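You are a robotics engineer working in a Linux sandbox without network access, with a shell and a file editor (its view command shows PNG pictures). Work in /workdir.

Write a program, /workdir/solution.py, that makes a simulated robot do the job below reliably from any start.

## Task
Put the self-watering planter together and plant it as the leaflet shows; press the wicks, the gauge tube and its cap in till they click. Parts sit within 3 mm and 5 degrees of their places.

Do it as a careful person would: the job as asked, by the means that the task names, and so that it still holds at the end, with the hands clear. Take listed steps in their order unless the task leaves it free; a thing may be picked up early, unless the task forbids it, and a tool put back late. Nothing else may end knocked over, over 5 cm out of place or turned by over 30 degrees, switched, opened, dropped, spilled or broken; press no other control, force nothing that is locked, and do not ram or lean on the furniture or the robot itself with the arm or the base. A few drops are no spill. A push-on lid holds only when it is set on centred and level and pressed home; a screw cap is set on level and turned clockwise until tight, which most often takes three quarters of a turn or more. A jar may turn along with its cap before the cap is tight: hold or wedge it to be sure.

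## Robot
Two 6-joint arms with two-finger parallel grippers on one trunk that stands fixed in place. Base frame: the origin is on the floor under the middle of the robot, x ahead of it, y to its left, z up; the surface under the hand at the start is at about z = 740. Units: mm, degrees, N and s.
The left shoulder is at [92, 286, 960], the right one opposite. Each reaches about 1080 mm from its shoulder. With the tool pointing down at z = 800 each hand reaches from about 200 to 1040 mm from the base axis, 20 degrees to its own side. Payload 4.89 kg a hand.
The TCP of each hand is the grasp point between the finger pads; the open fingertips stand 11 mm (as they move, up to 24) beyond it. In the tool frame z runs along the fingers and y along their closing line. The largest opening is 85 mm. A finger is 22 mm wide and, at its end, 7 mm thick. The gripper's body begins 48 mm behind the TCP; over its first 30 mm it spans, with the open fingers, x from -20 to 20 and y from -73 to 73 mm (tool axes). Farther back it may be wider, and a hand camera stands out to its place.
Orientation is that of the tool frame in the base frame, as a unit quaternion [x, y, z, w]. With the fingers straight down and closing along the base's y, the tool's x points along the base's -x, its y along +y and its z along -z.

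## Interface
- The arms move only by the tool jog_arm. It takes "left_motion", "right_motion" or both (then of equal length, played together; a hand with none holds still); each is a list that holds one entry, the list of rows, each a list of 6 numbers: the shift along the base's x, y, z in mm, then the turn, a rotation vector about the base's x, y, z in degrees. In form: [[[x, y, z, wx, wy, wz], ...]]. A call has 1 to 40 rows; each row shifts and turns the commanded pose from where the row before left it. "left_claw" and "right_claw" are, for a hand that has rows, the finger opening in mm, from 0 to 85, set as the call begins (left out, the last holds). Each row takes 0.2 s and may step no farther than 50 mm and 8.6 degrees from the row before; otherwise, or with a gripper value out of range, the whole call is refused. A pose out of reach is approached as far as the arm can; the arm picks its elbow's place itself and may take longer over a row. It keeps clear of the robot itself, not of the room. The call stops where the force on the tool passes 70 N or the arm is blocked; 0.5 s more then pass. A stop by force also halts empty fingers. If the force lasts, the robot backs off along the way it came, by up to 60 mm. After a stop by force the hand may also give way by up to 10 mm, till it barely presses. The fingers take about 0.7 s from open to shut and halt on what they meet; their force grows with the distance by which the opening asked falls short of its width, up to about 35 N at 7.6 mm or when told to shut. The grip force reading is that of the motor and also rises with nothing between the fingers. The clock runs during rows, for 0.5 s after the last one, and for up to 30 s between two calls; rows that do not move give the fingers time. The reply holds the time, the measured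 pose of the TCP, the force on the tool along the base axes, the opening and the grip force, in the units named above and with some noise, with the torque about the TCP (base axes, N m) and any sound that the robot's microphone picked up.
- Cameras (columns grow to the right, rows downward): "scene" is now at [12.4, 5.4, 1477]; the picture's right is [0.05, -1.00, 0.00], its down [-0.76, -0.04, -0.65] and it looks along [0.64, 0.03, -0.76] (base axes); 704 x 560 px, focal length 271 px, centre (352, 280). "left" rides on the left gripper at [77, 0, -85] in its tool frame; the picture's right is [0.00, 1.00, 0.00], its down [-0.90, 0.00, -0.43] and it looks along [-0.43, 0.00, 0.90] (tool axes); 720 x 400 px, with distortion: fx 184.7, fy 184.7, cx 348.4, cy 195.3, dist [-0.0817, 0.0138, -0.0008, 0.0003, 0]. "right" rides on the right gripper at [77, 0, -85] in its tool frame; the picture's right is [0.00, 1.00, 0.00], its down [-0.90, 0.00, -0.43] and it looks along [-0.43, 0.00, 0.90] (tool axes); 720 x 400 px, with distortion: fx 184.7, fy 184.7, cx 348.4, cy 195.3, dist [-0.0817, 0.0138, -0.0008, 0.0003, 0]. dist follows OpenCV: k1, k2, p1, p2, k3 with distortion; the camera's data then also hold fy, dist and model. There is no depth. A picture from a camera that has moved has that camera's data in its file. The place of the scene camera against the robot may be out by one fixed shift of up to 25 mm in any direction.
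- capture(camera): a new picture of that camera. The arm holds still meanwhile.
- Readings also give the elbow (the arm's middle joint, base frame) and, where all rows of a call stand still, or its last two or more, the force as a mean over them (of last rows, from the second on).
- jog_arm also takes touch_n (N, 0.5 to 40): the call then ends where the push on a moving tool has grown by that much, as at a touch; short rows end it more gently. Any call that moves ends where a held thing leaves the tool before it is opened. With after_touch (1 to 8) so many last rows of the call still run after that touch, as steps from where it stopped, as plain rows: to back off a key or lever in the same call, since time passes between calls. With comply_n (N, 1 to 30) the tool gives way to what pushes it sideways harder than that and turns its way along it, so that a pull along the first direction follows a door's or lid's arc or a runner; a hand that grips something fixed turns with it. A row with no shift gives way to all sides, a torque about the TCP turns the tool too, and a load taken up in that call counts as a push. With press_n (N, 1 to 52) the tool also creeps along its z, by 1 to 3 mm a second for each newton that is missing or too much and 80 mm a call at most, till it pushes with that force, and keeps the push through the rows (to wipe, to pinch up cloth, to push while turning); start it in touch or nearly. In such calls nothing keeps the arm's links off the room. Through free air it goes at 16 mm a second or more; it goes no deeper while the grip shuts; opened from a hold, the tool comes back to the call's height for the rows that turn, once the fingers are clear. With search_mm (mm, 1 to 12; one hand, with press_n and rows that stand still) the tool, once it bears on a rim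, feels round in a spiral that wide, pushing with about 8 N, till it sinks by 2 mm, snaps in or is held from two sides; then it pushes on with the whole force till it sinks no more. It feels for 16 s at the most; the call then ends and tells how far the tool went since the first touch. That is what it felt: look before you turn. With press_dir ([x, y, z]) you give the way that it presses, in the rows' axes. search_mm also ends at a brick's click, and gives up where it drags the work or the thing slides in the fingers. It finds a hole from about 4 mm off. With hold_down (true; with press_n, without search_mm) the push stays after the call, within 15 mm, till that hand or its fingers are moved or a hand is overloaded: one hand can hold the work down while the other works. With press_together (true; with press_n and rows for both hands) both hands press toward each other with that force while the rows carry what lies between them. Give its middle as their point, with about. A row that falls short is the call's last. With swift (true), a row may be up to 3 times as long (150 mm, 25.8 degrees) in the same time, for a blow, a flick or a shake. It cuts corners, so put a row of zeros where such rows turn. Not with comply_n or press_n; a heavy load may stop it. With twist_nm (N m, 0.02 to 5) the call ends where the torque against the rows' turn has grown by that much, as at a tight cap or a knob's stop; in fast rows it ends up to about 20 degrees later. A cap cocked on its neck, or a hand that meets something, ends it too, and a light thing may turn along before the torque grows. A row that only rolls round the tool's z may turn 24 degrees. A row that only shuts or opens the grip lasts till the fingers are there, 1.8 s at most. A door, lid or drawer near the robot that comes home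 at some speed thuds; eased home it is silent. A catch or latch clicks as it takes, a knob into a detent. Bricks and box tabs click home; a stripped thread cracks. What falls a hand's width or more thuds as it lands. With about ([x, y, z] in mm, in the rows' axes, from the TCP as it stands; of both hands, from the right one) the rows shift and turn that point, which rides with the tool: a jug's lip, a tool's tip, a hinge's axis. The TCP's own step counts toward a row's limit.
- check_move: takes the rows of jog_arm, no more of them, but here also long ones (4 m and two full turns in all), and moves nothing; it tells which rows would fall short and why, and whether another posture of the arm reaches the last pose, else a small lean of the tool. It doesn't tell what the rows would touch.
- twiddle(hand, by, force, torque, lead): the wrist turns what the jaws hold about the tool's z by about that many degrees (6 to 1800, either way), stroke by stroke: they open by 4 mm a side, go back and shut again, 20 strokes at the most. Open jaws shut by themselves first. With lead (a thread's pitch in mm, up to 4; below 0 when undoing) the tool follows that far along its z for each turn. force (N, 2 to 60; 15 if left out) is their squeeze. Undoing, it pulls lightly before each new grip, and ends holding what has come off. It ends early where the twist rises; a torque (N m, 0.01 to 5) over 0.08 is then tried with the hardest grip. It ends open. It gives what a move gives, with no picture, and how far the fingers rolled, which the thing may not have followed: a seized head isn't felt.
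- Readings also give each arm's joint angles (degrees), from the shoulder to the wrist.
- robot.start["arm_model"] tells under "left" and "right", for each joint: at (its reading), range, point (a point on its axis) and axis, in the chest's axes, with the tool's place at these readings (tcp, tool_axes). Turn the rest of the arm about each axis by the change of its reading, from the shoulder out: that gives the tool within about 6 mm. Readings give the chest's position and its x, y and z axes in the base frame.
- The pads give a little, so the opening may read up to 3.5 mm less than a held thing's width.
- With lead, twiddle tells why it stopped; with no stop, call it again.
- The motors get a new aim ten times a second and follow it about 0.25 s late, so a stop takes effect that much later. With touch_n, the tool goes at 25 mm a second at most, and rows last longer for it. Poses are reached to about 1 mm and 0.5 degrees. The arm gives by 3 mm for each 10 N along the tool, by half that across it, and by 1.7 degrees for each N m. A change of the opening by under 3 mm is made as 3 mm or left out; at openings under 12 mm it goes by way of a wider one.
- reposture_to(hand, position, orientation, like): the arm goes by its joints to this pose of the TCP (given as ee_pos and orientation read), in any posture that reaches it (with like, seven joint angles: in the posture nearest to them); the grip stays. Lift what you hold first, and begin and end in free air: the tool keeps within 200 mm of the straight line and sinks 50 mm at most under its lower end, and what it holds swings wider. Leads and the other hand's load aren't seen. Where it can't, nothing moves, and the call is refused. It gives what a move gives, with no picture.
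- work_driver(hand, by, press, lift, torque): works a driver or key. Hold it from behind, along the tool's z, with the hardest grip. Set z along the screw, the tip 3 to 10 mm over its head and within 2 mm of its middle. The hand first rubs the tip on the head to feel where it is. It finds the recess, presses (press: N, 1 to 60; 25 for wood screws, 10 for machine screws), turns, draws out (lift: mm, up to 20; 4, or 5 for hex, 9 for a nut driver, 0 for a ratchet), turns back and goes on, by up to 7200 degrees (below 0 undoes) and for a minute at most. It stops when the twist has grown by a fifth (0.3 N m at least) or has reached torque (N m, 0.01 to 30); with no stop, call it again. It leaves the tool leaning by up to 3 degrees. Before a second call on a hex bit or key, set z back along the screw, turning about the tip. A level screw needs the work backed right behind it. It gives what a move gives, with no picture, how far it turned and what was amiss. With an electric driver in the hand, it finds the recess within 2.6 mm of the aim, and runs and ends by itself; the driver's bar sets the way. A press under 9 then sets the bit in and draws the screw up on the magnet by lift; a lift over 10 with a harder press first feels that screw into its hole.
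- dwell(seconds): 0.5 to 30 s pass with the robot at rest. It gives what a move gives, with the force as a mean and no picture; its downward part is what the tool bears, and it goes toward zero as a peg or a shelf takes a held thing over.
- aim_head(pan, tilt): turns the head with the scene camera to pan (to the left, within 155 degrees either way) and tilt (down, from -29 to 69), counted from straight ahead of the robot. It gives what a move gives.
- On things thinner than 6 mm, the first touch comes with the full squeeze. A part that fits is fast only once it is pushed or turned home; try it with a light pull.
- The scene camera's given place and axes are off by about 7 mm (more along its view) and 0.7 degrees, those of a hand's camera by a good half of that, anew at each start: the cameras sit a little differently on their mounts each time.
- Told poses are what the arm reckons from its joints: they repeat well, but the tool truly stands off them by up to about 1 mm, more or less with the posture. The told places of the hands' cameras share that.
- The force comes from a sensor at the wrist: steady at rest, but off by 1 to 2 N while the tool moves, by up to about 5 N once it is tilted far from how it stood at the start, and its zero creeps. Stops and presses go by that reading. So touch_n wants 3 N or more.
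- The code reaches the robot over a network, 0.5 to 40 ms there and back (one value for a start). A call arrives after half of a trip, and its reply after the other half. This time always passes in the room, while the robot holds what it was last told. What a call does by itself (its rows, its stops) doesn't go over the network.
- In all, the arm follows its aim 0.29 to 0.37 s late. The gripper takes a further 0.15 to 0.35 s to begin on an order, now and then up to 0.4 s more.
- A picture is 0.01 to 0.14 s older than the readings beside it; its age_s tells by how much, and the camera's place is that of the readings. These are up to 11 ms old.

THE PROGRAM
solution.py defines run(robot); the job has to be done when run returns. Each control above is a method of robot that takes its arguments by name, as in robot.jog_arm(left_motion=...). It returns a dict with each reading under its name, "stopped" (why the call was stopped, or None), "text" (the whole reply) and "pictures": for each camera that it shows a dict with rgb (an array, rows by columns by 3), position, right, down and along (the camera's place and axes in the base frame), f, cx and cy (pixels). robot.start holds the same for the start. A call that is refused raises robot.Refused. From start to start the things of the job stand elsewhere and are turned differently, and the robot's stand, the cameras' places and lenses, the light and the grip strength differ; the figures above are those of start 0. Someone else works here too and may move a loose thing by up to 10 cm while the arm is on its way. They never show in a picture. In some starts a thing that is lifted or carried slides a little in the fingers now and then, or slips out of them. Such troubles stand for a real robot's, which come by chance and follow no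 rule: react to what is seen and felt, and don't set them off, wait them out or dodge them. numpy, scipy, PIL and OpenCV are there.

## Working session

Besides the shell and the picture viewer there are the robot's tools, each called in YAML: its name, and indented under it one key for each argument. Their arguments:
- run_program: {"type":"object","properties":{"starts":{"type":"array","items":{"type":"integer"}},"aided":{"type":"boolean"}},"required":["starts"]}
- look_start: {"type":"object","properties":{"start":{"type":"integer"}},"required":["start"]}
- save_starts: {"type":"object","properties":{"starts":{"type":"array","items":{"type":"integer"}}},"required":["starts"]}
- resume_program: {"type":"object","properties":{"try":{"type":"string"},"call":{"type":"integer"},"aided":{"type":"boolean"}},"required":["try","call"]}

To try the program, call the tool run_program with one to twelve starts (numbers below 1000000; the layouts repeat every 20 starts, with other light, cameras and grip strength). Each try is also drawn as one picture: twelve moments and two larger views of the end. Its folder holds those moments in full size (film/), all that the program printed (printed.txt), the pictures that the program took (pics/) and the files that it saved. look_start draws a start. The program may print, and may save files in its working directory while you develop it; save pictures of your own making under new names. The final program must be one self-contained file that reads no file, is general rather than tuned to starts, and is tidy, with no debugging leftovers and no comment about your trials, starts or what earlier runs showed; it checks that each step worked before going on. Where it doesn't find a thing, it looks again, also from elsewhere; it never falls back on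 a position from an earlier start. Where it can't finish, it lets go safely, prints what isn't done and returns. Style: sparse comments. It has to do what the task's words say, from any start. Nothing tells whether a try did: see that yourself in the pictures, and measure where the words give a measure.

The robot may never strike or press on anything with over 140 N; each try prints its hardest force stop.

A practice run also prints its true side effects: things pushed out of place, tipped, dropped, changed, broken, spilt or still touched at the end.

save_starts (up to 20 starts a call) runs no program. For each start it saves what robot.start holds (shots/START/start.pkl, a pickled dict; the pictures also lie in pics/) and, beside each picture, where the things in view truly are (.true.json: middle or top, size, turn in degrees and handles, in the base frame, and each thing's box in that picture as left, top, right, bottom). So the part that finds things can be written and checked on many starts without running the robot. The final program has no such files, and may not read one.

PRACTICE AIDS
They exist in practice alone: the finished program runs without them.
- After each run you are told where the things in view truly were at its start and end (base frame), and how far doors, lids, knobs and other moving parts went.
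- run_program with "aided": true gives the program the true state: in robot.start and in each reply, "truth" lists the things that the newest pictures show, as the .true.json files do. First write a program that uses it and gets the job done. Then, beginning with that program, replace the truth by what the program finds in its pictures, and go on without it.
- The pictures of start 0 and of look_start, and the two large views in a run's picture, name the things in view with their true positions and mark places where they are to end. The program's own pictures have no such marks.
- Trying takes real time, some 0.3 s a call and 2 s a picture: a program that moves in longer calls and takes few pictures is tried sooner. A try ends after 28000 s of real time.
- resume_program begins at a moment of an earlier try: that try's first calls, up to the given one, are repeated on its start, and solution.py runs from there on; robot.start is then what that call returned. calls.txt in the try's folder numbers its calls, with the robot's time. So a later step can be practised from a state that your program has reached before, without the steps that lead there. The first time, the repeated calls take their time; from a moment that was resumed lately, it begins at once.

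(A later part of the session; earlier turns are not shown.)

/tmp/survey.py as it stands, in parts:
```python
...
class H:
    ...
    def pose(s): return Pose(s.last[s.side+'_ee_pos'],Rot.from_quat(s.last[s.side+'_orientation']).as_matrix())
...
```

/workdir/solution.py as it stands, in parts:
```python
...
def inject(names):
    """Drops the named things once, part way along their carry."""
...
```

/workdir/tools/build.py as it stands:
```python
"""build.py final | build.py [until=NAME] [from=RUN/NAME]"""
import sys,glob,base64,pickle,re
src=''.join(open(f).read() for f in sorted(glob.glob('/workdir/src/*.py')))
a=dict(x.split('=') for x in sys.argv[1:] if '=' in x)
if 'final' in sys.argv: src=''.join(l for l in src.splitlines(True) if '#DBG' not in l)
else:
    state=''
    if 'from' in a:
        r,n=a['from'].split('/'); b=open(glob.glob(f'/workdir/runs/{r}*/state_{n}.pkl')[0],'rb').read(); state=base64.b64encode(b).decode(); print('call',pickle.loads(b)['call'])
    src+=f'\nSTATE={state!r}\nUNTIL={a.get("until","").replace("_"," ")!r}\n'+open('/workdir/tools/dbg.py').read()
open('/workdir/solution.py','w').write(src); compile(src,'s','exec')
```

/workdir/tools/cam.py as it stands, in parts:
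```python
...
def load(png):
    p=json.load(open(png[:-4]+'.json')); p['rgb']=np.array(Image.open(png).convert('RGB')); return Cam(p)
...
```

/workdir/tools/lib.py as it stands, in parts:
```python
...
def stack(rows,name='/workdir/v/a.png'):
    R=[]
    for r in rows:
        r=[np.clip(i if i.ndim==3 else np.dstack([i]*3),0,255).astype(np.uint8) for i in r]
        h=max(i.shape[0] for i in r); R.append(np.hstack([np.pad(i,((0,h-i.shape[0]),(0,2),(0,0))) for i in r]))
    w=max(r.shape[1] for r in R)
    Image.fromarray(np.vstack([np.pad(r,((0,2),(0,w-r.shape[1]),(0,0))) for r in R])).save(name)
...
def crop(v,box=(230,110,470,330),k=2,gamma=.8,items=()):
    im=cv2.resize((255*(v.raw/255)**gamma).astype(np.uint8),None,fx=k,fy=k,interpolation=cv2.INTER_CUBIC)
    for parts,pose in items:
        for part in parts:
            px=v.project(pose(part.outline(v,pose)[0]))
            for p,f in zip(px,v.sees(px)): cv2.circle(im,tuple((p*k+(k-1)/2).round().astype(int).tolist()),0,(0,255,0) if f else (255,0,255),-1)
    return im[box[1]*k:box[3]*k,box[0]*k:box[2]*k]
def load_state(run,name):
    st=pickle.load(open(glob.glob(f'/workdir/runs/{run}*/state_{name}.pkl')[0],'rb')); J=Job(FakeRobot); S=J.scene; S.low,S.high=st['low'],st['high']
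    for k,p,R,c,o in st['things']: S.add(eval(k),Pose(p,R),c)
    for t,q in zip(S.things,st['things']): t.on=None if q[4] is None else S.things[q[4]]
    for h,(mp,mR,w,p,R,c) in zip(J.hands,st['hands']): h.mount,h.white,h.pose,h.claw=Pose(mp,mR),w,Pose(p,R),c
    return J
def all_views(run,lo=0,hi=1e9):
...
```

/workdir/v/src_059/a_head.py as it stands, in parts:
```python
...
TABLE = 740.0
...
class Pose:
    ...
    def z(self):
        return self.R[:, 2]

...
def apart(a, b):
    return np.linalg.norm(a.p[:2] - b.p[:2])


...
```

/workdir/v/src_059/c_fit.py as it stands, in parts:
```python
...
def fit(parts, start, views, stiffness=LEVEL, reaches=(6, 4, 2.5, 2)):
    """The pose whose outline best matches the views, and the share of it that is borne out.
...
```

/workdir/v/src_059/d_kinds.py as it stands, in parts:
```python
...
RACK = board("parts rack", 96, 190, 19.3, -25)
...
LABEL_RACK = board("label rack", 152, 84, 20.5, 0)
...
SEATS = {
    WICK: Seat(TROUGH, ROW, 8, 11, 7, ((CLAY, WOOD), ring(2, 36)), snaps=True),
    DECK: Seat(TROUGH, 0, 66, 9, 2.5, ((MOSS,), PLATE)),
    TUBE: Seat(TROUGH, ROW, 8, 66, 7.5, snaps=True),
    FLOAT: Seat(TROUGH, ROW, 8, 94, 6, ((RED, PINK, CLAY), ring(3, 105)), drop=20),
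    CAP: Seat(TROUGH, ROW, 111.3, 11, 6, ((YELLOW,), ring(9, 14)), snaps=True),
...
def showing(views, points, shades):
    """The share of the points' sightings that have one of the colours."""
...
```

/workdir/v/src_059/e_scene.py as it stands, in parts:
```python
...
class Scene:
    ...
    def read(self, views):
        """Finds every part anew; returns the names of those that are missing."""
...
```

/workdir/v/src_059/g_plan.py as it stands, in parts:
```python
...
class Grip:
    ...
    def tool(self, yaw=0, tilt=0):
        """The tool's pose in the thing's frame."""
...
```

run_program:
  starts: [141,142,143,144,145,148,151,152,155,156,158,159]
  aided: true

```text
start 141: the program ran to its end; ended at 1389 s after 720 calls; force stops 0; side effects: none; picture: runs/059_start141/film.png
truly, at the start (base frame, mm): stoneware trough middle [579.0, 26.0, 777.0], turned 138.0 degrees; planter deck middle [834.0, 11.0, 752.0], turned -89.0 degrees; gauge float middle [824.0, 350.0, 799.0], turned 180.0 degrees; mesh basket middle [552.0, 279.0, 762.0], turned -99.0 degrees; green shamrock seedling middle [681.0, -241.0, 790.0], turned 86.0 degrees; green plant label middle [826.0, -370.0, 769.0], turned -99.0 degrees; mesh basket middle [456.0, 348.0, 762.0], turned 67.0 degrees; pink cyclamen seedling middle [1016.0, -333.0, 792.0], turned -82.0 degrees; pink plant label middle [869.0, -377.0, 769.0], turned -99.0 degrees; mesh basket middle [725.0, 246.0, 762.0], turned 170.0 degrees; purple shamrock seedling middle [636.0, -346.0, 790.0], turned 161.0 degrees; purple plant label middle [882.0, -298.0, 769.0], turned -99.0 degrees; mesh basket middle [720.0, 386.0, 762.0], turned -152.0 degrees; white cyclamen seedling middle [486.0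, -359.0, 792.0], turned -142.0 degrees; white plant label middle [838.0, -291.0, 769.0], turned -99.0 degrees; clay wick middle [875.0, 424.0, 764.0], turned 180.0 degrees
truly, at the end (base frame, mm): stoneware trough middle [579.0, 26.0, 777.0], turned 138.0 degrees; planter deck middle [579.0, 25.0, 818.0], turned 138.0 degrees; gauge float middle [459.0, 115.0, 802.0], turned 164.0 degrees; mesh basket middle [508.0, 72.0, 805.0], turned 170.0 degrees; green shamrock seedling middle [675.0, -76.0, 837.0], turned 101.0 degrees; green plant label middle [708.0, -37.0, 839.0], turned 138.0 degrees; mesh basket middle [674.0, -76.0, 805.0], turned 82.0 degrees; pink cyclamen seedling middle [618.0, -27.0, 839.0], turned -50.0 degrees; pink plant label middle [654.0, 12.0, 839.0], turned 139.0 degrees; mesh basket middle [564.0, 22.0, 805.0], turned 80.0 degrees; purple shamrock seedling middle [563.0, 21.0, 837.0], turned 161.0 degrees; purple plant label middle [598.0, 62.0, 839.0], turned 138.0 degrees; mesh basket middle [619.0, -26.0, 805.0], turned 107.0 degrees; white cyclamen seedling middle [508.0, 71.0, 839.0], turned -35.0 degrees; white plant label middle [544.0, 111.0, 839.0], turned 138.0 degrees; clay wick middle [508.0, 72.0, 767.0], turned 37.0 degrees

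start 142: the program ran to its end; ended at 1309 s after 688 calls; force stops 0; side effects: none; picture: runs/059_start142/film.png
truly, at the start (base frame, mm): stoneware trough middle [607.0, 91.0, 777.0], turned 94.0 degrees; planter deck middle [751.0, 78.0, 752.0], turned -89.0 degrees; gauge float middle [775.0, 395.0, 799.0], turned 180.0 degrees; mesh basket middle [534.0, 453.0, 762.0], turned 122.0 degrees; green shamrock seedling middle [526.0, -162.0, 790.0], turned 152.0 degrees; green plant label middle [727.0, -241.0, 769.0], turned -111.0 degrees; mesh basket middle [513.0, 356.0, 762.0], turned 34.0 degrees; pink cyclamen seedling middle [565.0, -292.0, 792.0], turned 80.0 degrees; pink plant label middle [768.0, -257.0, 769.0], turned -111.0 degrees; mesh basket middle [657.0, 357.0, 762.0], turned -174.0 degrees; purple shamrock seedling middle [622.0, -218.0, 790.0], turned 46.0 degrees; purple plant label middle [797.0, -182.0, 769.0], turned -111.0 degrees; mesh basket middle [645.0, 449.0, 762.0], turned 164.0 degrees; white cyclamen seedling middle [959.0, -249.0, 792.0], turned 180.0 degrees; white plant label middle [756.0, -167.0, 769.0], turned -111.0 degrees; clay wick middle [825.0, 470.0, 764.0], turned 180.0 degrees
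truly, at the end (base frame, mm): stoneware trough middle [606.0, 91.0, 777.0], turned 94.0 degrees; planter deck middle [606.0, 90.0, 818.0], turned 94.0 degrees; gauge float middle [583.0, 239.0, 802.0], turned 169.0 degrees; mesh basket middle [604.0, -48.0, 805.0], turned 91.0 degrees; green shamrock seedling middle [604.0, -49.0, 837.0], turned 167.0 degrees; green plant label middle [656.0, -45.0, 839.0], turned 94.0 degrees; mesh basket middle [593.0, 99.0, 805.0], turned -116.0 degrees; pink cyclamen seedling middle [598.0, 28.0, 839.0], turned 111.0 degrees; pink plant label middle [651.0, 29.0, 839.0], turned 94.0 degrees; mesh basket middle [587.0, 174.0, 805.0], turned -129.0 degrees; purple shamrock seedling middle [591.0, 99.0, 837.0], turned 106.0 degrees; purple plant label middle [797.0, -183.0, 769.0], turned -111.0 degrees; mesh basket middle [599.0, 25.0, 805.0], turned 14.0 degrees; white cyclamen seedling middle [587.0, 176.0, 839.0], turned 167.0 degrees; white plant label middle [756.0, -167.0, 769.0], turned -111.0 degrees; clay wick middle [588.0, 173.0, 767.0], turned 6.0 degrees
Trouble: the purple label slipped out of the fingers.
Trouble: the purple label is not to be found.
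Not done: purple label, white label

start 143: the program ran to its end; ended at 1323 s after 741 calls; force stops 0; side effects: none; picture: runs/059_start143/film.png
truly, at the start (base frame, mm): stoneware trough middle [470.0, -12.0, 777.0], turned -133.0 degrees; planter deck middle [737.0, 20.0, 752.0], turned -90.0 degrees; gauge float middle [730.0, 357.0, 799.0], turned -176.0 degrees; mesh basket middle [508.0, 369.0, 762.0], turned 35.0 degrees; green shamrock seedling middle [508.0, -336.0, 790.0], turned 78.0 degrees; green plant label middle [675.0, -363.0, 769.0], turned -97.0 degrees; mesh basket middle [856.0, 373.0, 762.0], turned -2.0 degrees; pink cyclamen seedling middle [486.0, -246.0, 792.0], turned -126.0 degrees; pink plant label middle [719.0, -369.0, 769.0], turned -97.0 degrees; mesh basket middle [627.0, 239.0, 762.0], turned 17.0 degrees; purple shamrock seedling middle [593.0, -304.0, 790.0], turned 163.0 degrees; purple plant label middle [729.0, -289.0, 769.0], turned -97.0 degrees; mesh basket middle [519.0, 242.0, 762.0], turned 60.0 degrees; white cyclamen seedling middle [859.0, -269.0, 792.0], turned 25.0 degrees; white plant label middle [685.0, -284.0, 769.0], turned -97.0 degrees; clay wick middle [775.0, 435.0, 764.0], turned -176.0 degrees
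truly, at the end (base frame, mm): stoneware trough middle [470.0, -12.0, 777.0], turned -133.0 degrees; planter deck middle [470.0, -12.0, 818.0], turned -133.0 degrees; mesh basket middle [522.0, 28.0, 805.0], turned 19.0 degrees; green shamrock seedling middle [572.0, 81.0, 837.0], turned 123.0 degrees; green plant label middle [535.0, 117.0, 839.0], turned -133.0 degrees; mesh basket middle [573.0, 82.0, 805.0], turned -17.0 degrees; pink cyclamen seedling middle [523.0, 27.0, 839.0], turned 23.0 degrees; pink plant label middle [484.0, 62.0, 839.0], turned -133.0 degrees; mesh basket middle [472.0, -27.0, 805.0], turned 16.0 degrees; purple shamrock seedling middle [472.0, -28.0, 837.0], turned -167.0 degrees; purple plant label middle [433.0, 8.0, 839.0], turned -133.0 degrees; mesh basket middle [422.0, -81.0, 805.0], turned 60.0 degrees; white cyclamen seedling middle [422.0, -81.0, 839.0], turned -5.0 degrees; white plant label middle [383.0, -46.0, 839.0], turned -133.0 degrees; clay wick middle [421.0, -81.0, 767.0], turned -18.0 degrees; gauge tube middle [376.0, -130.0, 806.0], turned 126.0 degrees

start 144: the program ran to its end; ended at 1348 s after 736 calls; force stops 0; side effects: none; picture: runs/059_start144/film.png
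truly, at the start (base frame, mm): stoneware trough middle [464.0, 145.0, 777.0], turned 179.0 degrees; planter deck middle [462.0, -90.0, 752.0], turned 1.0 degrees; gauge float middle [722.0, 353.0, 799.0], turned 179.0 degrees; mesh basket middle [872.0, 419.0, 762.0], turned -110.0 degrees; green shamrock seedling middle [677.0, -277.0, 790.0], turned 55.0 degrees; green plant label middle [786.0, -336.0, 769.0], turned -104.0 degrees; mesh basket middle [703.0, -10.0, 762.0], turned 0.0 degrees; pink cyclamen seedling middle [584.0, -208.0, 792.0], turned 152.0 degrees; pink plant label middle [828.0, -347.0, 769.0], turned -104.0 degrees; mesh basket middle [418.0, 277.0, 762.0], turned 0.0 degrees; purple shamrock seedling middle [600.0, -319.0, 790.0], turned -128.0 degrees; purple plant label middle [848.0, -269.0, 769.0], turned -104.0 degrees; mesh basket middle [639.0, 314.0, 762.0], turned -174.0 degrees; white cyclamen seedling middle [422.0, -271.0, 792.0], turned 10.0 degrees; white plant label middle [805.0, -258.0, 769.0], turned -104.0 degrees; clay wick middle [773.0, 427.0, 764.0], turned 179.0 degrees
truly, at the end (base frame, mm): stoneware trough middle [464.0, 146.0, 777.0], turned 179.0 degrees; planter deck middle [464.0, 146.0, 818.0], turned 180.0 degrees; gauge float middle [315.0, 135.0, 802.0], turned 148.0 degrees; mesh basket middle [603.0, 132.0, 805.0], turned 175.0 degrees; green shamrock seedling middle [602.0, 132.0, 837.0], turned 86.0 degrees; green plant label middle [602.0, 184.0, 839.0], turned 180.0 degrees; mesh basket middle [454.0, 135.0, 805.0], turned 31.0 degrees; pink cyclamen seedling middle [528.0, 135.0, 839.0], turned -145.0 degrees; pink plant label middle [528.0, 185.0, 839.0], turned 180.0 degrees; mesh basket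 middle [380.0, 135.0, 805.0], turned 44.0 degrees; purple shamrock seedling middle [456.0, 134.0, 837.0], turned -82.0 degrees; purple plant label middle [455.0, 185.0, 839.0], turned 179.0 degrees; mesh basket middle [528.0, 134.0, 805.0], turned -129.0 degrees; white cyclamen seedling middle [379.0, 136.0, 839.0], turned 147.0 degrees; white plant label middle [381.0, 187.0, 839.0], turned 180.0 degrees; clay wick middle [380.0, 134.0, 767.0], turned -25.0 degrees

start 145: the program ran to its end; ended at 1365 s after 766 calls; force stops 0; side effects: none; picture: runs/059_start145/film.png
truly, at the start (base frame, mm): stoneware trough middle [658.0, -9.0, 777.0], turned -89.0 degrees; planter deck middle [787.0, -30.0, 752.0], turned -90.0 degrees; gauge float middle [775.0, 295.0, 799.0], turned -180.0 degrees; mesh basket middle [625.0, 244.0, 762.0], turned -3.0 degrees; green shamrock seedling middle [520.0, -133.0, 790.0], turned -120.0 degrees; green plant label middle [802.0, -380.0, 769.0], turned -82.0 degrees; mesh basket middle [478.0, 306.0, 762.0], turned 168.0 degrees; pink cyclamen seedling middle [634.0, -321.0, 792.0], turned 68.0 degrees; pink plant label middle [846.0, -374.0, 769.0], turned -82.0 degrees; mesh basket middle [915.0, 285.0, 762.0], turned -165.0 degrees; purple shamrock seedling middle [435.0, -358.0, 790.0], turned -50.0 degrees; purple plant label middle [834.0, -295.0, 769.0], turned -82.0 degrees; mesh basket middle [491.0, 3.0, 762.0], turned 17.0 degrees; white cyclamen seedling middle [700.0, -395.0, 792.0], turned -166.0 degrees; white plant label middle [791.0, -301.0, 769.0], turned -82.0 degrees; clay wick middle [825.0, 370.0, 764.0], turned 180.0 degrees
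truly, at the end (base frame, mm): stoneware trough middle [658.0, -9.0, 777.0], turned -89.0 degrees; planter deck middle [658.0, -9.0, 818.0], turned -88.0 degrees; gauge float middle [674.0, -159.0, 802.0], turned 151.0 degrees; mesh basket middle [671.0, -20.0, 805.0], turned 71.0 degrees; green shamrock seedling middle [667.0, 128.0, 837.0], turned -105.0 degrees; green plant label middle [615.0, 127.0, 839.0], turned -88.0 degrees; mesh basket middle [669.0, 54.0, 805.0], turned -147.0 degrees; pink cyclamen seedling middle [671.0, 55.0, 839.0], turned 110.0 degrees; pink plant label middle [617.0, 54.0, 839.0], turned -88.0 degrees; mesh basket middle [667.0, 129.0, 805.0], turned -165.0 degrees; purple shamrock seedling middle [671.0, -20.0, 837.0], turned 11.0 degrees; purple plant label middle [619.0, -20.0, 839.0], turned -88.0 degrees; mesh basket middle [673.0, -94.0, 805.0], turned 32.0 degrees; white cyclamen seedling middle [672.0, -95.0, 839.0], turned -151.0 degrees; white plant label middle [621.0, -95.0, 839.0], turned -89.0 degrees; clay wick middle [673.0, -93.0, 767.0], turned 8.0 degrees

start 148: the program ran to its end; ended at 1469 s after 800 calls; force stops 0; side effects: none; picture: runs/059_start148/film.png
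truly, at the start (base frame, mm): stoneware trough middle [702.0, 21.0, 777.0], turned -92.0 degrees; planter deck middle [835.0, 11.0, 752.0], turned -89.0 degrees; gauge float middle [820.0, 354.0, 799.0], turned 173.0 degrees; mesh basket middle [496.0, 293.0, 762.0], turned -128.0 degrees; green shamrock seedling middle [971.0, -243.0, 790.0], turned -157.0 degrees; green plant label middle [842.0, -328.0, 769.0], turned -92.0 degrees; mesh basket middle [495.0, 87.0, 762.0], turned -97.0 degrees; pink cyclamen seedling middle [583.0, -187.0, 792.0], turned -95.0 degrees; pink plant label middle [886.0, -329.0, 769.0], turned -92.0 degrees; mesh basket middle [710.0, 267.0, 762.0], turned 177.0 degrees; purple shamrock seedling middle [650.0, -299.0, 790.0], turned -80.0 degrees; purple plant label middle [889.0, -249.0, 769.0], turned -92.0 degrees; mesh basket middle [705.0, 355.0, 762.0], turned 93.0 degrees; white cyclamen seedling middle [751.0, -363.0, 792.0], turned -14.0 degrees; white plant label middle [845.0, -248.0, 769.0], turned -92.0 degrees; clay wick middle [878.0, 423.0, 764.0], turned 173.0 degrees
truly, at the end (base frame, mm): stoneware trough middle [702.0, 21.0, 777.0], turned -92.0 degrees; planter deck middle [702.0, 21.0, 818.0], turned -92.0 degrees; gauge float middle [707.0, -129.0, 802.0], turned 133.0 degrees; mesh basket middle [716.0, 84.0, 805.0], turned -173.0 degrees; green shamrock seedling middle [719.0, 158.0, 837.0], turned -171.0 degrees; green plant label middle [667.0, 161.0, 839.0], turned -92.0 degrees; mesh basket middle [713.0, 10.0, 805.0], turned -112.0 degrees; pink cyclamen seedling middle [716.0, 81.0, 839.0], turned -61.0 degrees; pink plant label middle [665.0, 87.0, 839.0], turned -92.0 degrees; mesh basket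 middle [711.0, -63.0, 805.0], turned 88.0 degrees; purple shamrock seedling middle [715.0, 12.0, 837.0], turned -35.0 degrees; purple plant label middle [662.0, 13.0, 839.0], turned -92.0 degrees; mesh basket middle [719.0, 158.0, 805.0], turned 77.0 degrees; white cyclamen seedling middle [711.0, -64.0, 839.0], turned -11.0 degrees; white plant label middle [659.0, -62.0, 839.0], turned -92.0 degrees; clay wick middle [713.0, 11.0, 767.0], turned 27.0 degrees

start 151: the program ran to its end; ended at 1431 s after 750 calls; force stops 0; side effects: none; picture: runs/059_start151/film.png
truly, at the start (base frame, mm): stoneware trough middle [595.0, 20.0, 777.0], turned -90.0 degrees; planter deck middle [737.0, 20.0, 752.0], turned -90.0 degrees; gauge float middle [727.0, 355.0, 799.0], turned 178.0 degrees; mesh basket middle [482.0, 143.0, 762.0], turned -157.0 degrees; green shamrock seedling middle [459.0, -301.0, 790.0], turned -170.0 degrees; green plant label middle [749.0, -365.0, 769.0], turned -90.0 degrees; mesh basket middle [476.0, 303.0, 762.0], turned -74.0 degrees; pink cyclamen seedling middle [579.0, -255.0, 792.0], turned -52.0 degrees; pink plant label middle [793.0, -365.0, 769.0], turned -90.0 degrees; mesh basket middle [903.0, 315.0, 762.0], turned -107.0 degrees; purple shamrock seedling middle [607.0, -347.0, 790.0], turned -86.0 degrees; purple plant label middle [793.0, -285.0, 769.0], turned -90.0 degrees; mesh basket middle [576.0, 374.0, 762.0], turned 178.0 degrees; white cyclamen seedling middle [472.0, -213.0, 792.0], turned 85.0 degrees; white plant label middle [749.0, -285.0, 769.0], turned -90.0 degrees; clay wick middle [779.0, 428.0, 764.0], turned 178.0 degrees
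truly, at the end (base frame, mm): stoneware trough middle [595.0, 20.0, 777.0], turned -90.0 degrees; planter deck middle [595.0, 21.0, 818.0], turned -90.0 degrees; gauge float middle [607.0, -130.0, 802.0], turned 157.0 degrees; mesh basket middle [607.0, 10.0, 805.0], turned 173.0 degrees; green shamrock seedling middle [607.0, 159.0, 837.0], turned -170.0 degrees; green plant label middle [556.0, 158.0, 839.0], turned -90.0 degrees; mesh basket middle [607.0, -63.0, 805.0], turned -118.0 degrees; pink cyclamen seedling middle [606.0, 83.0, 839.0], turned -50.0 degrees; pink plant label middle [555.0, 85.0, 839.0], turned -90.0 degrees; mesh basket middle [607.0, 159.0, 805.0], turned -76.0 degrees; purple shamrock seedling middle [608.0, 11.0, 837.0], turned -41.0 degrees; purple plant label middle [556.0, 10.0, 839.0], turned -90.0 degrees; mesh basket middle [606.0, 86.0, 805.0], turned 119.0 degrees; white cyclamen seedling middle [606.0, -63.0, 839.0], turned 125.0 degrees; white plant label middle [556.0, -64.0, 839.0], turned -90.0 degrees; gauge tube middle [607.0, -130.0, 806.0], turned 143.0 degrees
Trouble: the purple label slipped out of the fingers.

start 152: the program ran to its end; ended at 1269 s after 727 calls; force stops 0; side effects: none; picture: runs/059_start152/film.png
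truly, at the start (base frame, mm): stoneware trough middle [461.0, 96.0, 777.0], turned -27.0 degrees; planter deck middle [737.0, 35.0, 752.0], turned -91.0 degrees; gauge float middle [725.0, 345.0, 799.0], turned 180.0 degrees; mesh basket middle [550.0, 282.0, 762.0], turned 180.0 degrees; green shamrock seedling middle [934.0, -280.0, 790.0], turned 82.0 degrees; green plant label middle [728.0, -330.0, 769.0], turned -90.0 degrees; mesh basket middle [562.0, 363.0, 762.0], turned 173.0 degrees; pink cyclamen seedling middle [510.0, -179.0, 792.0], turned -7.0 degrees; pink plant label middle [772.0, -330.0, 769.0], turned -90.0 degrees; mesh basket middle [461.0, 345.0, 762.0], turned -23.0 degrees; purple shamrock seedling middle [401.0, -230.0, 790.0], turned 151.0 degrees; purple plant label middle [772.0, -250.0, 769.0], turned -90.0 degrees; mesh basket middle [655.0, 362.0, 762.0], turned -179.0 degrees; white cyclamen seedling middle [566.0, -256.0, 792.0], turned -24.0 degrees; white plant label middle [728.0, -250.0, 769.0], turned -90.0 degrees; clay wick middle [775.0, 420.0, 764.0], turned 180.0 degrees
truly, at the end (base frame, mm): stoneware trough middle [461.0, 96.0, 777.0], turned -27.0 degrees; planter deck middle [461.0, 96.0, 818.0], turned -27.0 degrees; gauge float middle [600.0, 38.0, 802.0], turned 150.0 degrees; mesh basket middle [542.0, 68.0, 805.0], turned 105.0 degrees; green shamrock seedling middle [344.0, 170.0, 837.0], turned 112.0 degrees; green plant label middle [320.0, 124.0, 839.0], turned -27.0 degrees; mesh basket middle [476.0, 102.0, 805.0], turned -112.0 degrees; pink cyclamen seedling middle [412.0, 139.0, 839.0], turned 110.0 degrees; pink plant label middle [386.0, 90.0, 839.0], turned -28.0 degrees; mesh basket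 middle [344.0, 169.0, 805.0], turned -8.0 degrees; purple shamrock seedling middle [475.0, 101.0, 837.0], turned 150.0 degrees; purple plant label middle [452.0, 56.0, 839.0], turned -27.0 degrees; mesh basket middle [410.0, 137.0, 805.0], turned 105.0 degrees; white cyclamen seedling middle [542.0, 68.0, 839.0], turned 65.0 degrees; white plant label middle [517.0, 23.0, 839.0], turned -27.0 degrees; clay wick middle [476.0, 102.0, 767.0], turned 60.0 degrees

start 155: the program ran to its end; ended at 1439 s after 784 calls; force stops 0; side effects: none; picture: runs/059_start155/film.png
truly, at the start (base frame, mm): stoneware trough middle [703.0, 51.0, 777.0], turned -93.0 degrees; planter deck middle [845.0, 58.0, 752.0], turned -89.0 degrees; gauge float middle [825.0, 395.0, 799.0], turned -180.0 degrees; mesh basket middle [561.0, 203.0, 762.0], turned 33.0 degrees; green shamrock seedling middle [761.0, -208.0, 790.0], turned 115.0 degrees; green plant label middle [844.0, -291.0, 769.0], turned -106.0 degrees; mesh basket middle [528.0, 378.0, 762.0], turned -143.0 degrees; pink cyclamen seedling middle [529.0, -6.0, 792.0], turned -178.0 degrees; pink plant label middle [886.0, -303.0, 769.0], turned -106.0 degrees; mesh basket middle [697.0, 348.0, 762.0], turned -177.0 degrees; purple shamrock seedling middle [536.0, -202.0, 790.0], turned -60.0 degrees; purple plant label middle [908.0, -226.0, 769.0], turned -106.0 degrees; mesh basket middle [664.0, 453.0, 762.0], turned -173.0 degrees; white cyclamen seedling middle [629.0, -245.0, 792.0], turned 177.0 degrees; white plant label middle [866.0, -214.0, 769.0], turned -106.0 degrees; clay wick middle [875.0, 470.0, 764.0], turned -180.0 degrees
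truly, at the end (base frame, mm): stoneware trough middle [702.0, 51.0, 777.0], turned -93.0 degrees; planter deck middle [702.0, 51.0, 818.0], turned -93.0 degrees; gauge float middle [705.0, -99.0, 802.0], turned 142.0 degrees; mesh basket middle [709.0, -35.0, 805.0], turned 3.0 degrees; green shamrock seedling middle [722.0, 188.0, 837.0], turned 146.0 degrees; green plant label middle [670.0, 192.0, 839.0], turned -93.0 degrees; mesh basket middle [718.0, 113.0, 805.0], turned 157.0 degrees; pink cyclamen seedling middle [716.0, 115.0, 839.0], turned -178.0 degrees; pink plant label middle [666.0, 117.0, 839.0], turned -93.0 degrees; mesh basket middle [714.0, 40.0, 805.0], turned 139.0 degrees; purple shamrock seedling middle [714.0, 42.0, 837.0], turned -30.0 degrees; purple plant label middle [662.0, 43.0, 839.0], turned -93.0 degrees; mesh basket middle [723.0, 189.0, 805.0], turned 157.0 degrees; white cyclamen seedling middle [708.0, -33.0, 839.0], turned 177.0 degrees; white plant label middle [657.0, -31.0, 839.0], turned -93.0 degrees; clay wick middle [709.0, -34.0, 767.0], turned -10.0 degrees

start 156: the program ran to its end; ended at 1307 s after 722 calls; force stops 0; side effects: none; picture: runs/059_start156/film.png
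truly, at the start (base frame, mm): stoneware trough middle [695.0, 20.0, 777.0], turned -90.0 degrees; planter deck middle [819.0, 40.0, 752.0], turned 90.0 degrees; gauge float middle [816.0, 356.0, 799.0], turned -175.0 degrees; mesh basket middle [716.0, 350.0, 762.0], turned -123.0 degrees; green shamrock seedling middle [578.0, -44.0, 790.0], turned 166.0 degrees; green plant label middle [856.0, -370.0, 769.0], turned -90.0 degrees; mesh basket middle [519.0, 181.0, 762.0], turned 24.0 degrees; pink cyclamen seedling middle [590.0, -163.0, 792.0], turned -120.0 degrees; pink plant label middle [900.0, -371.0, 769.0], turned -90.0 degrees; mesh basket middle [545.0, 40.0, 762.0], turned -88.0 degrees; purple shamrock seedling middle [483.0, -297.0, 790.0], turned 81.0 degrees; purple plant label middle [901.0, -291.0, 769.0], turned -90.0 degrees; mesh basket middle [516.0, 393.0, 762.0], turned -106.0 degrees; white cyclamen seedling middle [632.0, -260.0, 792.0], turned -114.0 degrees; white plant label middle [857.0, -290.0, 769.0], turned -90.0 degrees; clay wick middle [859.0, 435.0, 764.0], turned -175.0 degrees
truly, at the end (base frame, mm): stoneware trough middle [695.0, 20.0, 777.0], turned -90.0 degrees; planter deck middle [695.0, 19.0, 818.0], turned -90.0 degrees; gauge float middle [707.0, -130.0, 802.0], turned 159.0 degrees; mesh basket middle [707.0, 9.0, 805.0], turned -173.0 degrees; green shamrock seedling middle [706.0, 159.0, 837.0], turned 166.0 degrees; green plant label middle [656.0, 157.0, 839.0], turned -90.0 degrees; mesh basket middle [706.0, 82.0, 805.0], turned -6.0 degrees; pink cyclamen seedling middle [704.0, 81.0, 839.0], turned -106.0 degrees; pink plant label middle [654.0, 83.0, 839.0], turned -90.0 degrees; mesh basket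 middle [706.0, -65.0, 805.0], turned -103.0 degrees; purple shamrock seedling middle [705.0, 9.0, 837.0], turned 126.0 degrees; purple plant label middle [655.0, 9.0, 839.0], turned -90.0 degrees; mesh basket middle [707.0, 159.0, 805.0], turned -136.0 degrees; white cyclamen seedling middle [704.0, -67.0, 839.0], turned -115.0 degrees; white plant label middle [654.0, -64.0, 839.0], turned -90.0 degrees; clay wick middle [707.0, -64.0, 767.0], turned 0.0 degrees

start 158: the program ran to its end; ended at 1351 s after 729 calls; force stops 0; side effects: none; picture: runs/059_start158/film.png
truly, at the start (base frame, mm): stoneware trough middle [512.0, -113.0, 777.0], turned -5.0 degrees; planter deck middle [783.0, -49.0, 752.0], turned -90.0 degrees; gauge float middle [775.0, 295.0, 799.0], turned 180.0 degrees; mesh basket middle [663.0, 147.0, 762.0], turned -4.0 degrees; green shamrock seedling middle [1002.0, -381.0, 790.0], turned 65.0 degrees; green plant label middle [676.0, -394.0, 769.0], turned -101.0 degrees; mesh basket middle [477.0, 331.0, 762.0], turned -14.0 degrees; pink cyclamen seedling middle [901.0, -356.0, 792.0], turned -173.0 degrees; pink plant label middle [719.0, -403.0, 769.0], turned -101.0 degrees; mesh basket middle [987.0, 246.0, 762.0], turned 19.0 degrees; purple shamrock seedling middle [586.0, -242.0, 790.0], turned -114.0 degrees; purple plant label middle [735.0, -324.0, 769.0], turned -101.0 degrees; mesh basket middle [576.0, 334.0, 762.0], turned 178.0 degrees; white cyclamen seedling middle [578.0, -363.0, 792.0], turned -152.0 degrees; white plant label middle [692.0, -316.0, 769.0], turned -101.0 degrees; clay wick middle [825.0, 370.0, 764.0], turned 180.0 degrees
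truly, at the end (base frame, mm): stoneware trough middle [512.0, -113.0, 777.0], turned -5.0 degrees; planter deck middle [513.0, -112.0, 818.0], turned -5.0 degrees; mesh basket middle [376.0, -89.0, 805.0], turned -63.0 degrees; green shamrock seedling middle [376.0, -88.0, 837.0], turned 94.0 degrees; green plant label middle [372.0, -140.0, 839.0], turned -6.0 degrees; mesh basket middle [450.0, -93.0, 805.0], turned 30.0 degrees; pink cyclamen seedling middle [450.0, -93.0, 839.0], turned -39.0 degrees; pink plant label middle [445.0, -146.0, 839.0], turned -5.0 degrees; mesh basket middle [598.0, -107.0, 805.0], turned -140.0 degrees; purple shamrock seedling middle [525.0, -100.0, 837.0], turned -54.0 degrees; purple plant label middle [519.0, -153.0, 839.0], turned -5.0 degrees; mesh basket middle [524.0, -101.0, 805.0], turned -137.0 degrees; white cyclamen seedling middle [598.0, -108.0, 839.0], turned -27.0 degrees; white plant label middle [593.0, -159.0, 839.0], turned -6.0 degrees; gauge tube middle [662.0, -115.0, 806.0], turned 150.0 degrees; gauge cap middle [662.0, -115.0, 860.0], turned 150.0 degrees
Trouble: the basket slipped out of the fingers.

start 159: the program ran to its end; ended at 1345 s after 733 calls; force stops 0; side effects: none; picture: runs/059_start159/film.png
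truly, at the start (base frame, mm): stoneware trough middle [576.0, -40.0, 777.0], turned -174.0 degrees; planter deck middle [837.0, 70.0, 752.0], turned -90.0 degrees; gauge float middle [825.0, 395.0, 799.0], turned 180.0 degrees; mesh basket middle [693.0, 251.0, 762.0], turned -162.0 degrees; green shamrock seedling middle [737.0, -161.0, 790.0], turned 120.0 degrees; green plant label middle [841.0, -281.0, 769.0], turned -96.0 degrees; mesh basket middle [672.0, 132.0, 762.0], turned 74.0 degrees; pink cyclamen seedling middle [523.0, -192.0, 792.0], turned 125.0 degrees; pink plant label middle [885.0, -286.0, 769.0], turned -96.0 degrees; mesh basket middle [451.0, 239.0, 762.0], turned 148.0 degrees; purple shamrock seedling middle [1025.0, -262.0, 790.0], turned -93.0 degrees; purple plant label middle [893.0, -206.0, 769.0], turned -96.0 degrees; mesh basket middle [972.0, 367.0, 762.0], turned 120.0 degrees; white cyclamen seedling middle [490.0, -287.0, 792.0], turned 27.0 degrees; white plant label middle [849.0, -202.0, 769.0], turned -96.0 degrees; clay wick middle [875.0, 470.0, 764.0], turned 180.0 degrees
truly, at the end (base frame, mm): stoneware trough middle [576.0, -41.0, 777.0], turned -174.0 degrees; planter deck middle [576.0, -41.0, 818.0], turned -174.0 degrees; gauge float middle [428.0, -67.0, 802.0], turned 125.0 degrees; mesh basket middle [567.0, -55.0, 805.0], turned 153.0 degrees; green shamrock seedling middle [714.0, -40.0, 837.0], turned 120.0 degrees; green plant label middle [709.0, 12.0, 839.0], turned -174.0 degrees; mesh basket middle [641.0, -46.0, 805.0], turned 44.0 degrees; pink cyclamen seedling middle [643.0, -47.0, 839.0], turned -13.0 degrees; pink plant label middle [635.0, 5.0, 839.0], turned -174.0 degrees; mesh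 basket middle [494.0, -62.0, 805.0], turned 103.0 degrees; purple shamrock seedling middle [567.0, -55.0, 837.0], turned -64.0 degrees; purple plant label middle [562.0, -2.0, 839.0], turned -174.0 degrees; mesh basket middle [715.0, -39.0, 805.0], turned 60.0 degrees; white cyclamen seedling middle [493.0, -61.0, 839.0], turned 163.0 degrees; white plant label middle [489.0, -10.0, 839.0], turned -174.0 degrees; clay wick middle [494.0, -61.0, 767.0], turned 89.0 degrees
```

```bash
cd /workdir; for s in 142 151 158; do grep -A2 -B3 "slipped" runs/059_start$s/log.txt | grep -v view | cut -c1-105 | sed -n '1,3p'; grep "found again [^w]" runs/059_start$s/log.txt | cut -c1-120; done; python tools/acc2.py 055 059 | awk '{ if (NF<8 || $1 ~ /^(green|pink|purple|white)$/) print }'; python tools/acc2.py 055 059 | grep -oE "(gr|pi|pu|wh) [+-][0-9.]+,[+-][0-9.]+ b [+-][0-9.]+,[+-][0-9.]+" | awk -F'[ ,]' '{r=sqrt($2*$2+$3*$3); if(r>2.4) printf "%s %.1f (inb %.1f) ", $1, r, sqrt(($2-$5)^2+($3-$6)^2)}'
```

```text
653 ~ r [796.7 -181.2 825.4] err [-0.2 0.2 -0.4] [-0.0 0.0 0.0] F [-0.3 0.0 -0.4] gap 4.00 24.90 t 1253.7
654    ! stopped in row 4 (right hand): the held thing left the tool; the commanded pose is now the measu
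654 ~ r [796.5 -181.4 871.5] err [-0.2 -0.2 -18.9] [-0.0 0.0 0.0] F [0.0 0.2 -0.4] gap 0.00 23.60 t 1255.
686 ~ r [794.2 -284.6 826.5] err [0.1 0.2 0.2] [0.0 0.0 -0.0] F [0.0 0.2 -0.3] gap 4.10 26.20 t 1307.90
687    ! stopped in row 6 (right hand): the held thing left the tool; the commanded pose is now the measu
687 ~ r [793.8 -284.7 890.7] err [-0.4 -0.1 -0.8] [0.0 0.0 -0.0] F [0.2 -0.1 -0.5] gap 0.00 24.50 t 1309.
331 found again basket 0 None [842.2 246.4 740.0] [902.7 315.0 740.0] 0.00 0.00
695 found again purple label 1 label rack [786.7 -282.4 760.5] [793.4 -285.0 831.3] -98.52 0.00
352 bring basket score 8.87 [8.2 -8.5 0.0] 45.07
353    ! stopped in row 14 (left hand): the held thing left the tool; the commanded pose is now the measu
353 ~ l [704.2 76.3 974.5] err [96.0 159.5 29.7] [-1.1 3.3 -35.0] F [0.4 -1.1 -1.4] gap 54.00 0.00 t 731.
359 found again basket 2 None [565.8 132.1 740.0] [705.3 77.7 918.5] -10.01 0.00
green 21 mean [-0.   0.  -0.3  0.2] sd [0.7 0.8 0.6 0.8] max 2.4
pink 20 mean [ 0.3  0.3  0.1 -0.1] sd [1.3 1.3 1.1 0.8] max 3.3
purple 20 mean [0.1 0.3 0.1 0.4] sd [1.  0.8 0.7 0.6] max 2.6
white 20 mean [ 0.5 -0.2  0.4  0.1] sd [1.1 1.  0.8 0.7] max 3.5
pi 2.5 (inb 1.8) gr 2.4 (inb 1.4) wh 2.9 (inb 1.3) pu 2.4 (inb 0.9) pu 2.6 (inb 1.3) wh 2.5 (inb 1.3) pi 2.8 (inb 1.6) pi 3.0 (inb 0.9) wh 3.5 (inb 2.0) pi 3.3 (inb 1.4) 
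```

```bash
cd /workdir && export OMP_NUM_THREADS=1; cat > /tmp/b.py <<'EOF'
exec(open('/workdir/tools/lib.py').read())
import collections
R=collections.defaultdict(list)
for d in sorted(glob.glob('/workdir/runs/059*'))[int(sys.argv[1])::2]:
    run=d.split('/')[-1]; S=load_state(run,'wick_1').scene; home=[t for t in S.things if t.on]
    for v in all_views(run):
        for t in home:
            now=[u for u in v.things if str(u)==str(t) and u.kind is t.kind and apart(u.pose,t.pose)<4 and u.on and u.on.kind in(RACK,LABEL_RACK)]
            if v.name==str(t) or apart(v.lens,t.pose)>130 or not 140<v.lens.p[2]-TABLE<330 or v.tool.z[2]>-.95: continue
            p,q=fit(t.kind.edges,t.pose,[v],(3,3,1e6,1e8,1e8,1e8),(3,2))
            sh=showing([v],t.pose(SEATS[t.kind].badge[1]),SEATS[t.kind].badge[0]) if SEATS[t.kind].badge else 0
            R[str(t),bool(now)].append((q,sh))
pickle.dump(dict(R),open(f'/tmp/R_{sys.argv[1]}.pkl','wb'))
EOF
cat > /tmp/c.py <<'EOF'
import pickle,glob,collections,numpy as np
R=collections.defaultdict(list)
for f in glob.glob('/tmp/R_*.pkl'):
    for k,v in pickle.load(open(f,'rb')).items(): R[k]+=v
for k in sorted(R):
    a=np.array(R[k]); print(k,len(a),'q',np.percentile(a[:,0],[5,50,95]).round(2),'badge',np.percentile(a[:,1],[5,50,95]).round(2))
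EOF
rm -f /tmp/R_*; (python /tmp/b.py 0 & python /tmp/b.py 1; wait); python /tmp/c.py
```

```text
('cap', False) 13 q [0.   0.   0.01] badge [0. 0. 0.]
('cap', True) 99 q [0.59 0.76 0.96] badge [1. 1. 1.]
('float', False) 40 q [0.   0.   0.01] badge [0.   0.   0.12]
('float', True) 78 q [0.19 0.7  0.9 ] badge [0. 1. 1.]
('gauge tube', False) 37 q [0.   0.   0.01] badge [0. 0. 0.]
('gauge tube', True) 42 q [0.   0.03 0.46] badge [0. 0. 0.]
('green label', False) 70 q [0.   0.   0.02] badge [0. 0. 0.]
('green label', True) 26 q [0.51 0.63 0.85] badge [0.91 1.   1.  ]
('pink label', False) 45 q [0. 0. 0.] badge [0. 0. 0.]
('pink label', True) 52 q [0.56 0.72 0.88] badge [1. 1. 1.]
('purple label', False) 32 q [0.   0.   0.67] badge [0. 0. 1.]
('purple label', True) 40 q [0.34 0.57 0.86] badge [1. 1. 1.]
('white label', True) 72 q [0.51 0.78 1.  ] badge [1. 1. 1.]
('wick', False) 47 q [0.   0.19 0.38] badge [0.   0.84 1.  ]
('wick', True) 10 q [0.23 0.31 0.44] badge [1. 1. 1.]
```

```bash
cd /workdir && export OMP_NUM_THREADS=1 && python tools/build.py from=059_start142/tube until=float && cat >> solution.py <<'EOF'
inject([('gauge tube',0.25,1)])
EOF
```

```text
call 233
```

resume_program:
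  try: "059_start142"
  call: 233
  aided: true

```text
start 142: the program ran to its end; ended at 541 s after 49 calls; force stops 0; side effects: none; picture: runs/060_start142/film.png
truly, at the start (base frame, mm): stoneware trough middle [607.0, 91.0, 777.0], turned 94.0 degrees; planter deck middle [751.0, 78.0, 752.0], turned -89.0 degrees; gauge float middle [775.0, 395.0, 799.0], turned 180.0 degrees; mesh basket middle [534.0, 453.0, 762.0], turned 122.0 degrees; green shamrock seedling middle [526.0, -162.0, 790.0], turned 152.0 degrees; green plant label middle [727.0, -241.0, 769.0], turned -111.0 degrees; mesh basket middle [513.0, 356.0, 762.0], turned 34.0 degrees; pink cyclamen seedling middle [565.0, -292.0, 792.0], turned 80.0 degrees; pink plant label middle [768.0, -257.0, 769.0], turned -111.0 degrees; mesh basket middle [657.0, 357.0, 762.0], turned -174.0 degrees; purple shamrock seedling middle [622.0, -218.0, 790.0], turned 46.0 degrees; purple plant label middle [797.0, -182.0, 769.0], turned -111.0 degrees; mesh basket middle [645.0, 449.0, 762.0], turned 164.0 degrees; white cyclamen seedling middle [959.0, -249.0, 792.0], turned 180.0 degrees; white plant label middle [756.0, -167.0, 769.0], turned -111.0 degrees; clay wick middle [825.0, 470.0, 764.0], turned 180.0 degrees
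truly, at the end (base frame, mm): stoneware trough middle [606.0, 91.0, 777.0], turned 94.0 degrees; planter deck middle [606.0, 90.0, 818.0], turned 94.0 degrees; gauge float middle [775.0, 395.0, 799.0], turned 180.0 degrees; mesh basket middle [534.0, 453.0, 762.0], turned 122.0 degrees; green shamrock seedling middle [526.0, -162.0, 790.0], turned 152.0 degrees; green plant label middle [727.0, -241.0, 769.0], turned -111.0 degrees; mesh basket middle [513.0, 356.0, 762.0], turned 34.0 degrees; pink cyclamen seedling middle [565.0, -292.0, 792.0], turned 80.0 degrees; pink plant label middle [768.0, -257.0, 769.0], turned -111.0 degrees; mesh basket middle [657.0, 357.0, 762.0], turned -174.0 degrees; purple shamrock seedling middle [622.0, -218.0, 790.0], turned 46.0 degrees; purple plant label middle [797.0, -182.0, 769.0], turned -111.0 degrees; mesh basket middle [645.0, 449.0, 762.0], turned 164.0 degrees; white cyclamen seedling middle [959.0, -249.0, 792.0], turned 180.0 degrees; white plant label middle [756.0, -167.0, 769.0], turned -111.0 degrees; clay wick middle [588.0, 173.0, 767.0], turned 6.0 degrees
Trouble: injected.
Trouble: the gauge tube is not to be found.
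Not done: tube, float
```

```bash
cd /workdir && export OMP_NUM_THREADS=1 && grep -v ' ~ ' runs/060*/log.txt | cut -c1-120 | tail -5; cat > /tmp/a.py <<'EOF'
exec(open('/workdir/tools/lib.py').read())
V=list(all_views('060')); print([v.n for v in V][:8],[(v.n,q['centre'],q['tilt'],q['yaw']) for v in V[2:6] for q in v.truth if 'tube' in q['name']])
stack([[crop(V[0],(200,60,520,300),1)]+[crop(v,(150,60,570,300),1) for v in V[2:4]]])
EOF
python /tmp/a.py
```

```text
243    ! None heard: thud
244 INJECT gauge tube [758.0 431.3 888.7]
244 TROUBLE injected
280 TROUBLE the gauge tube is not to be found
280 == end
[235, 237, 246, 248, 250, 252, 254, 256] []
```

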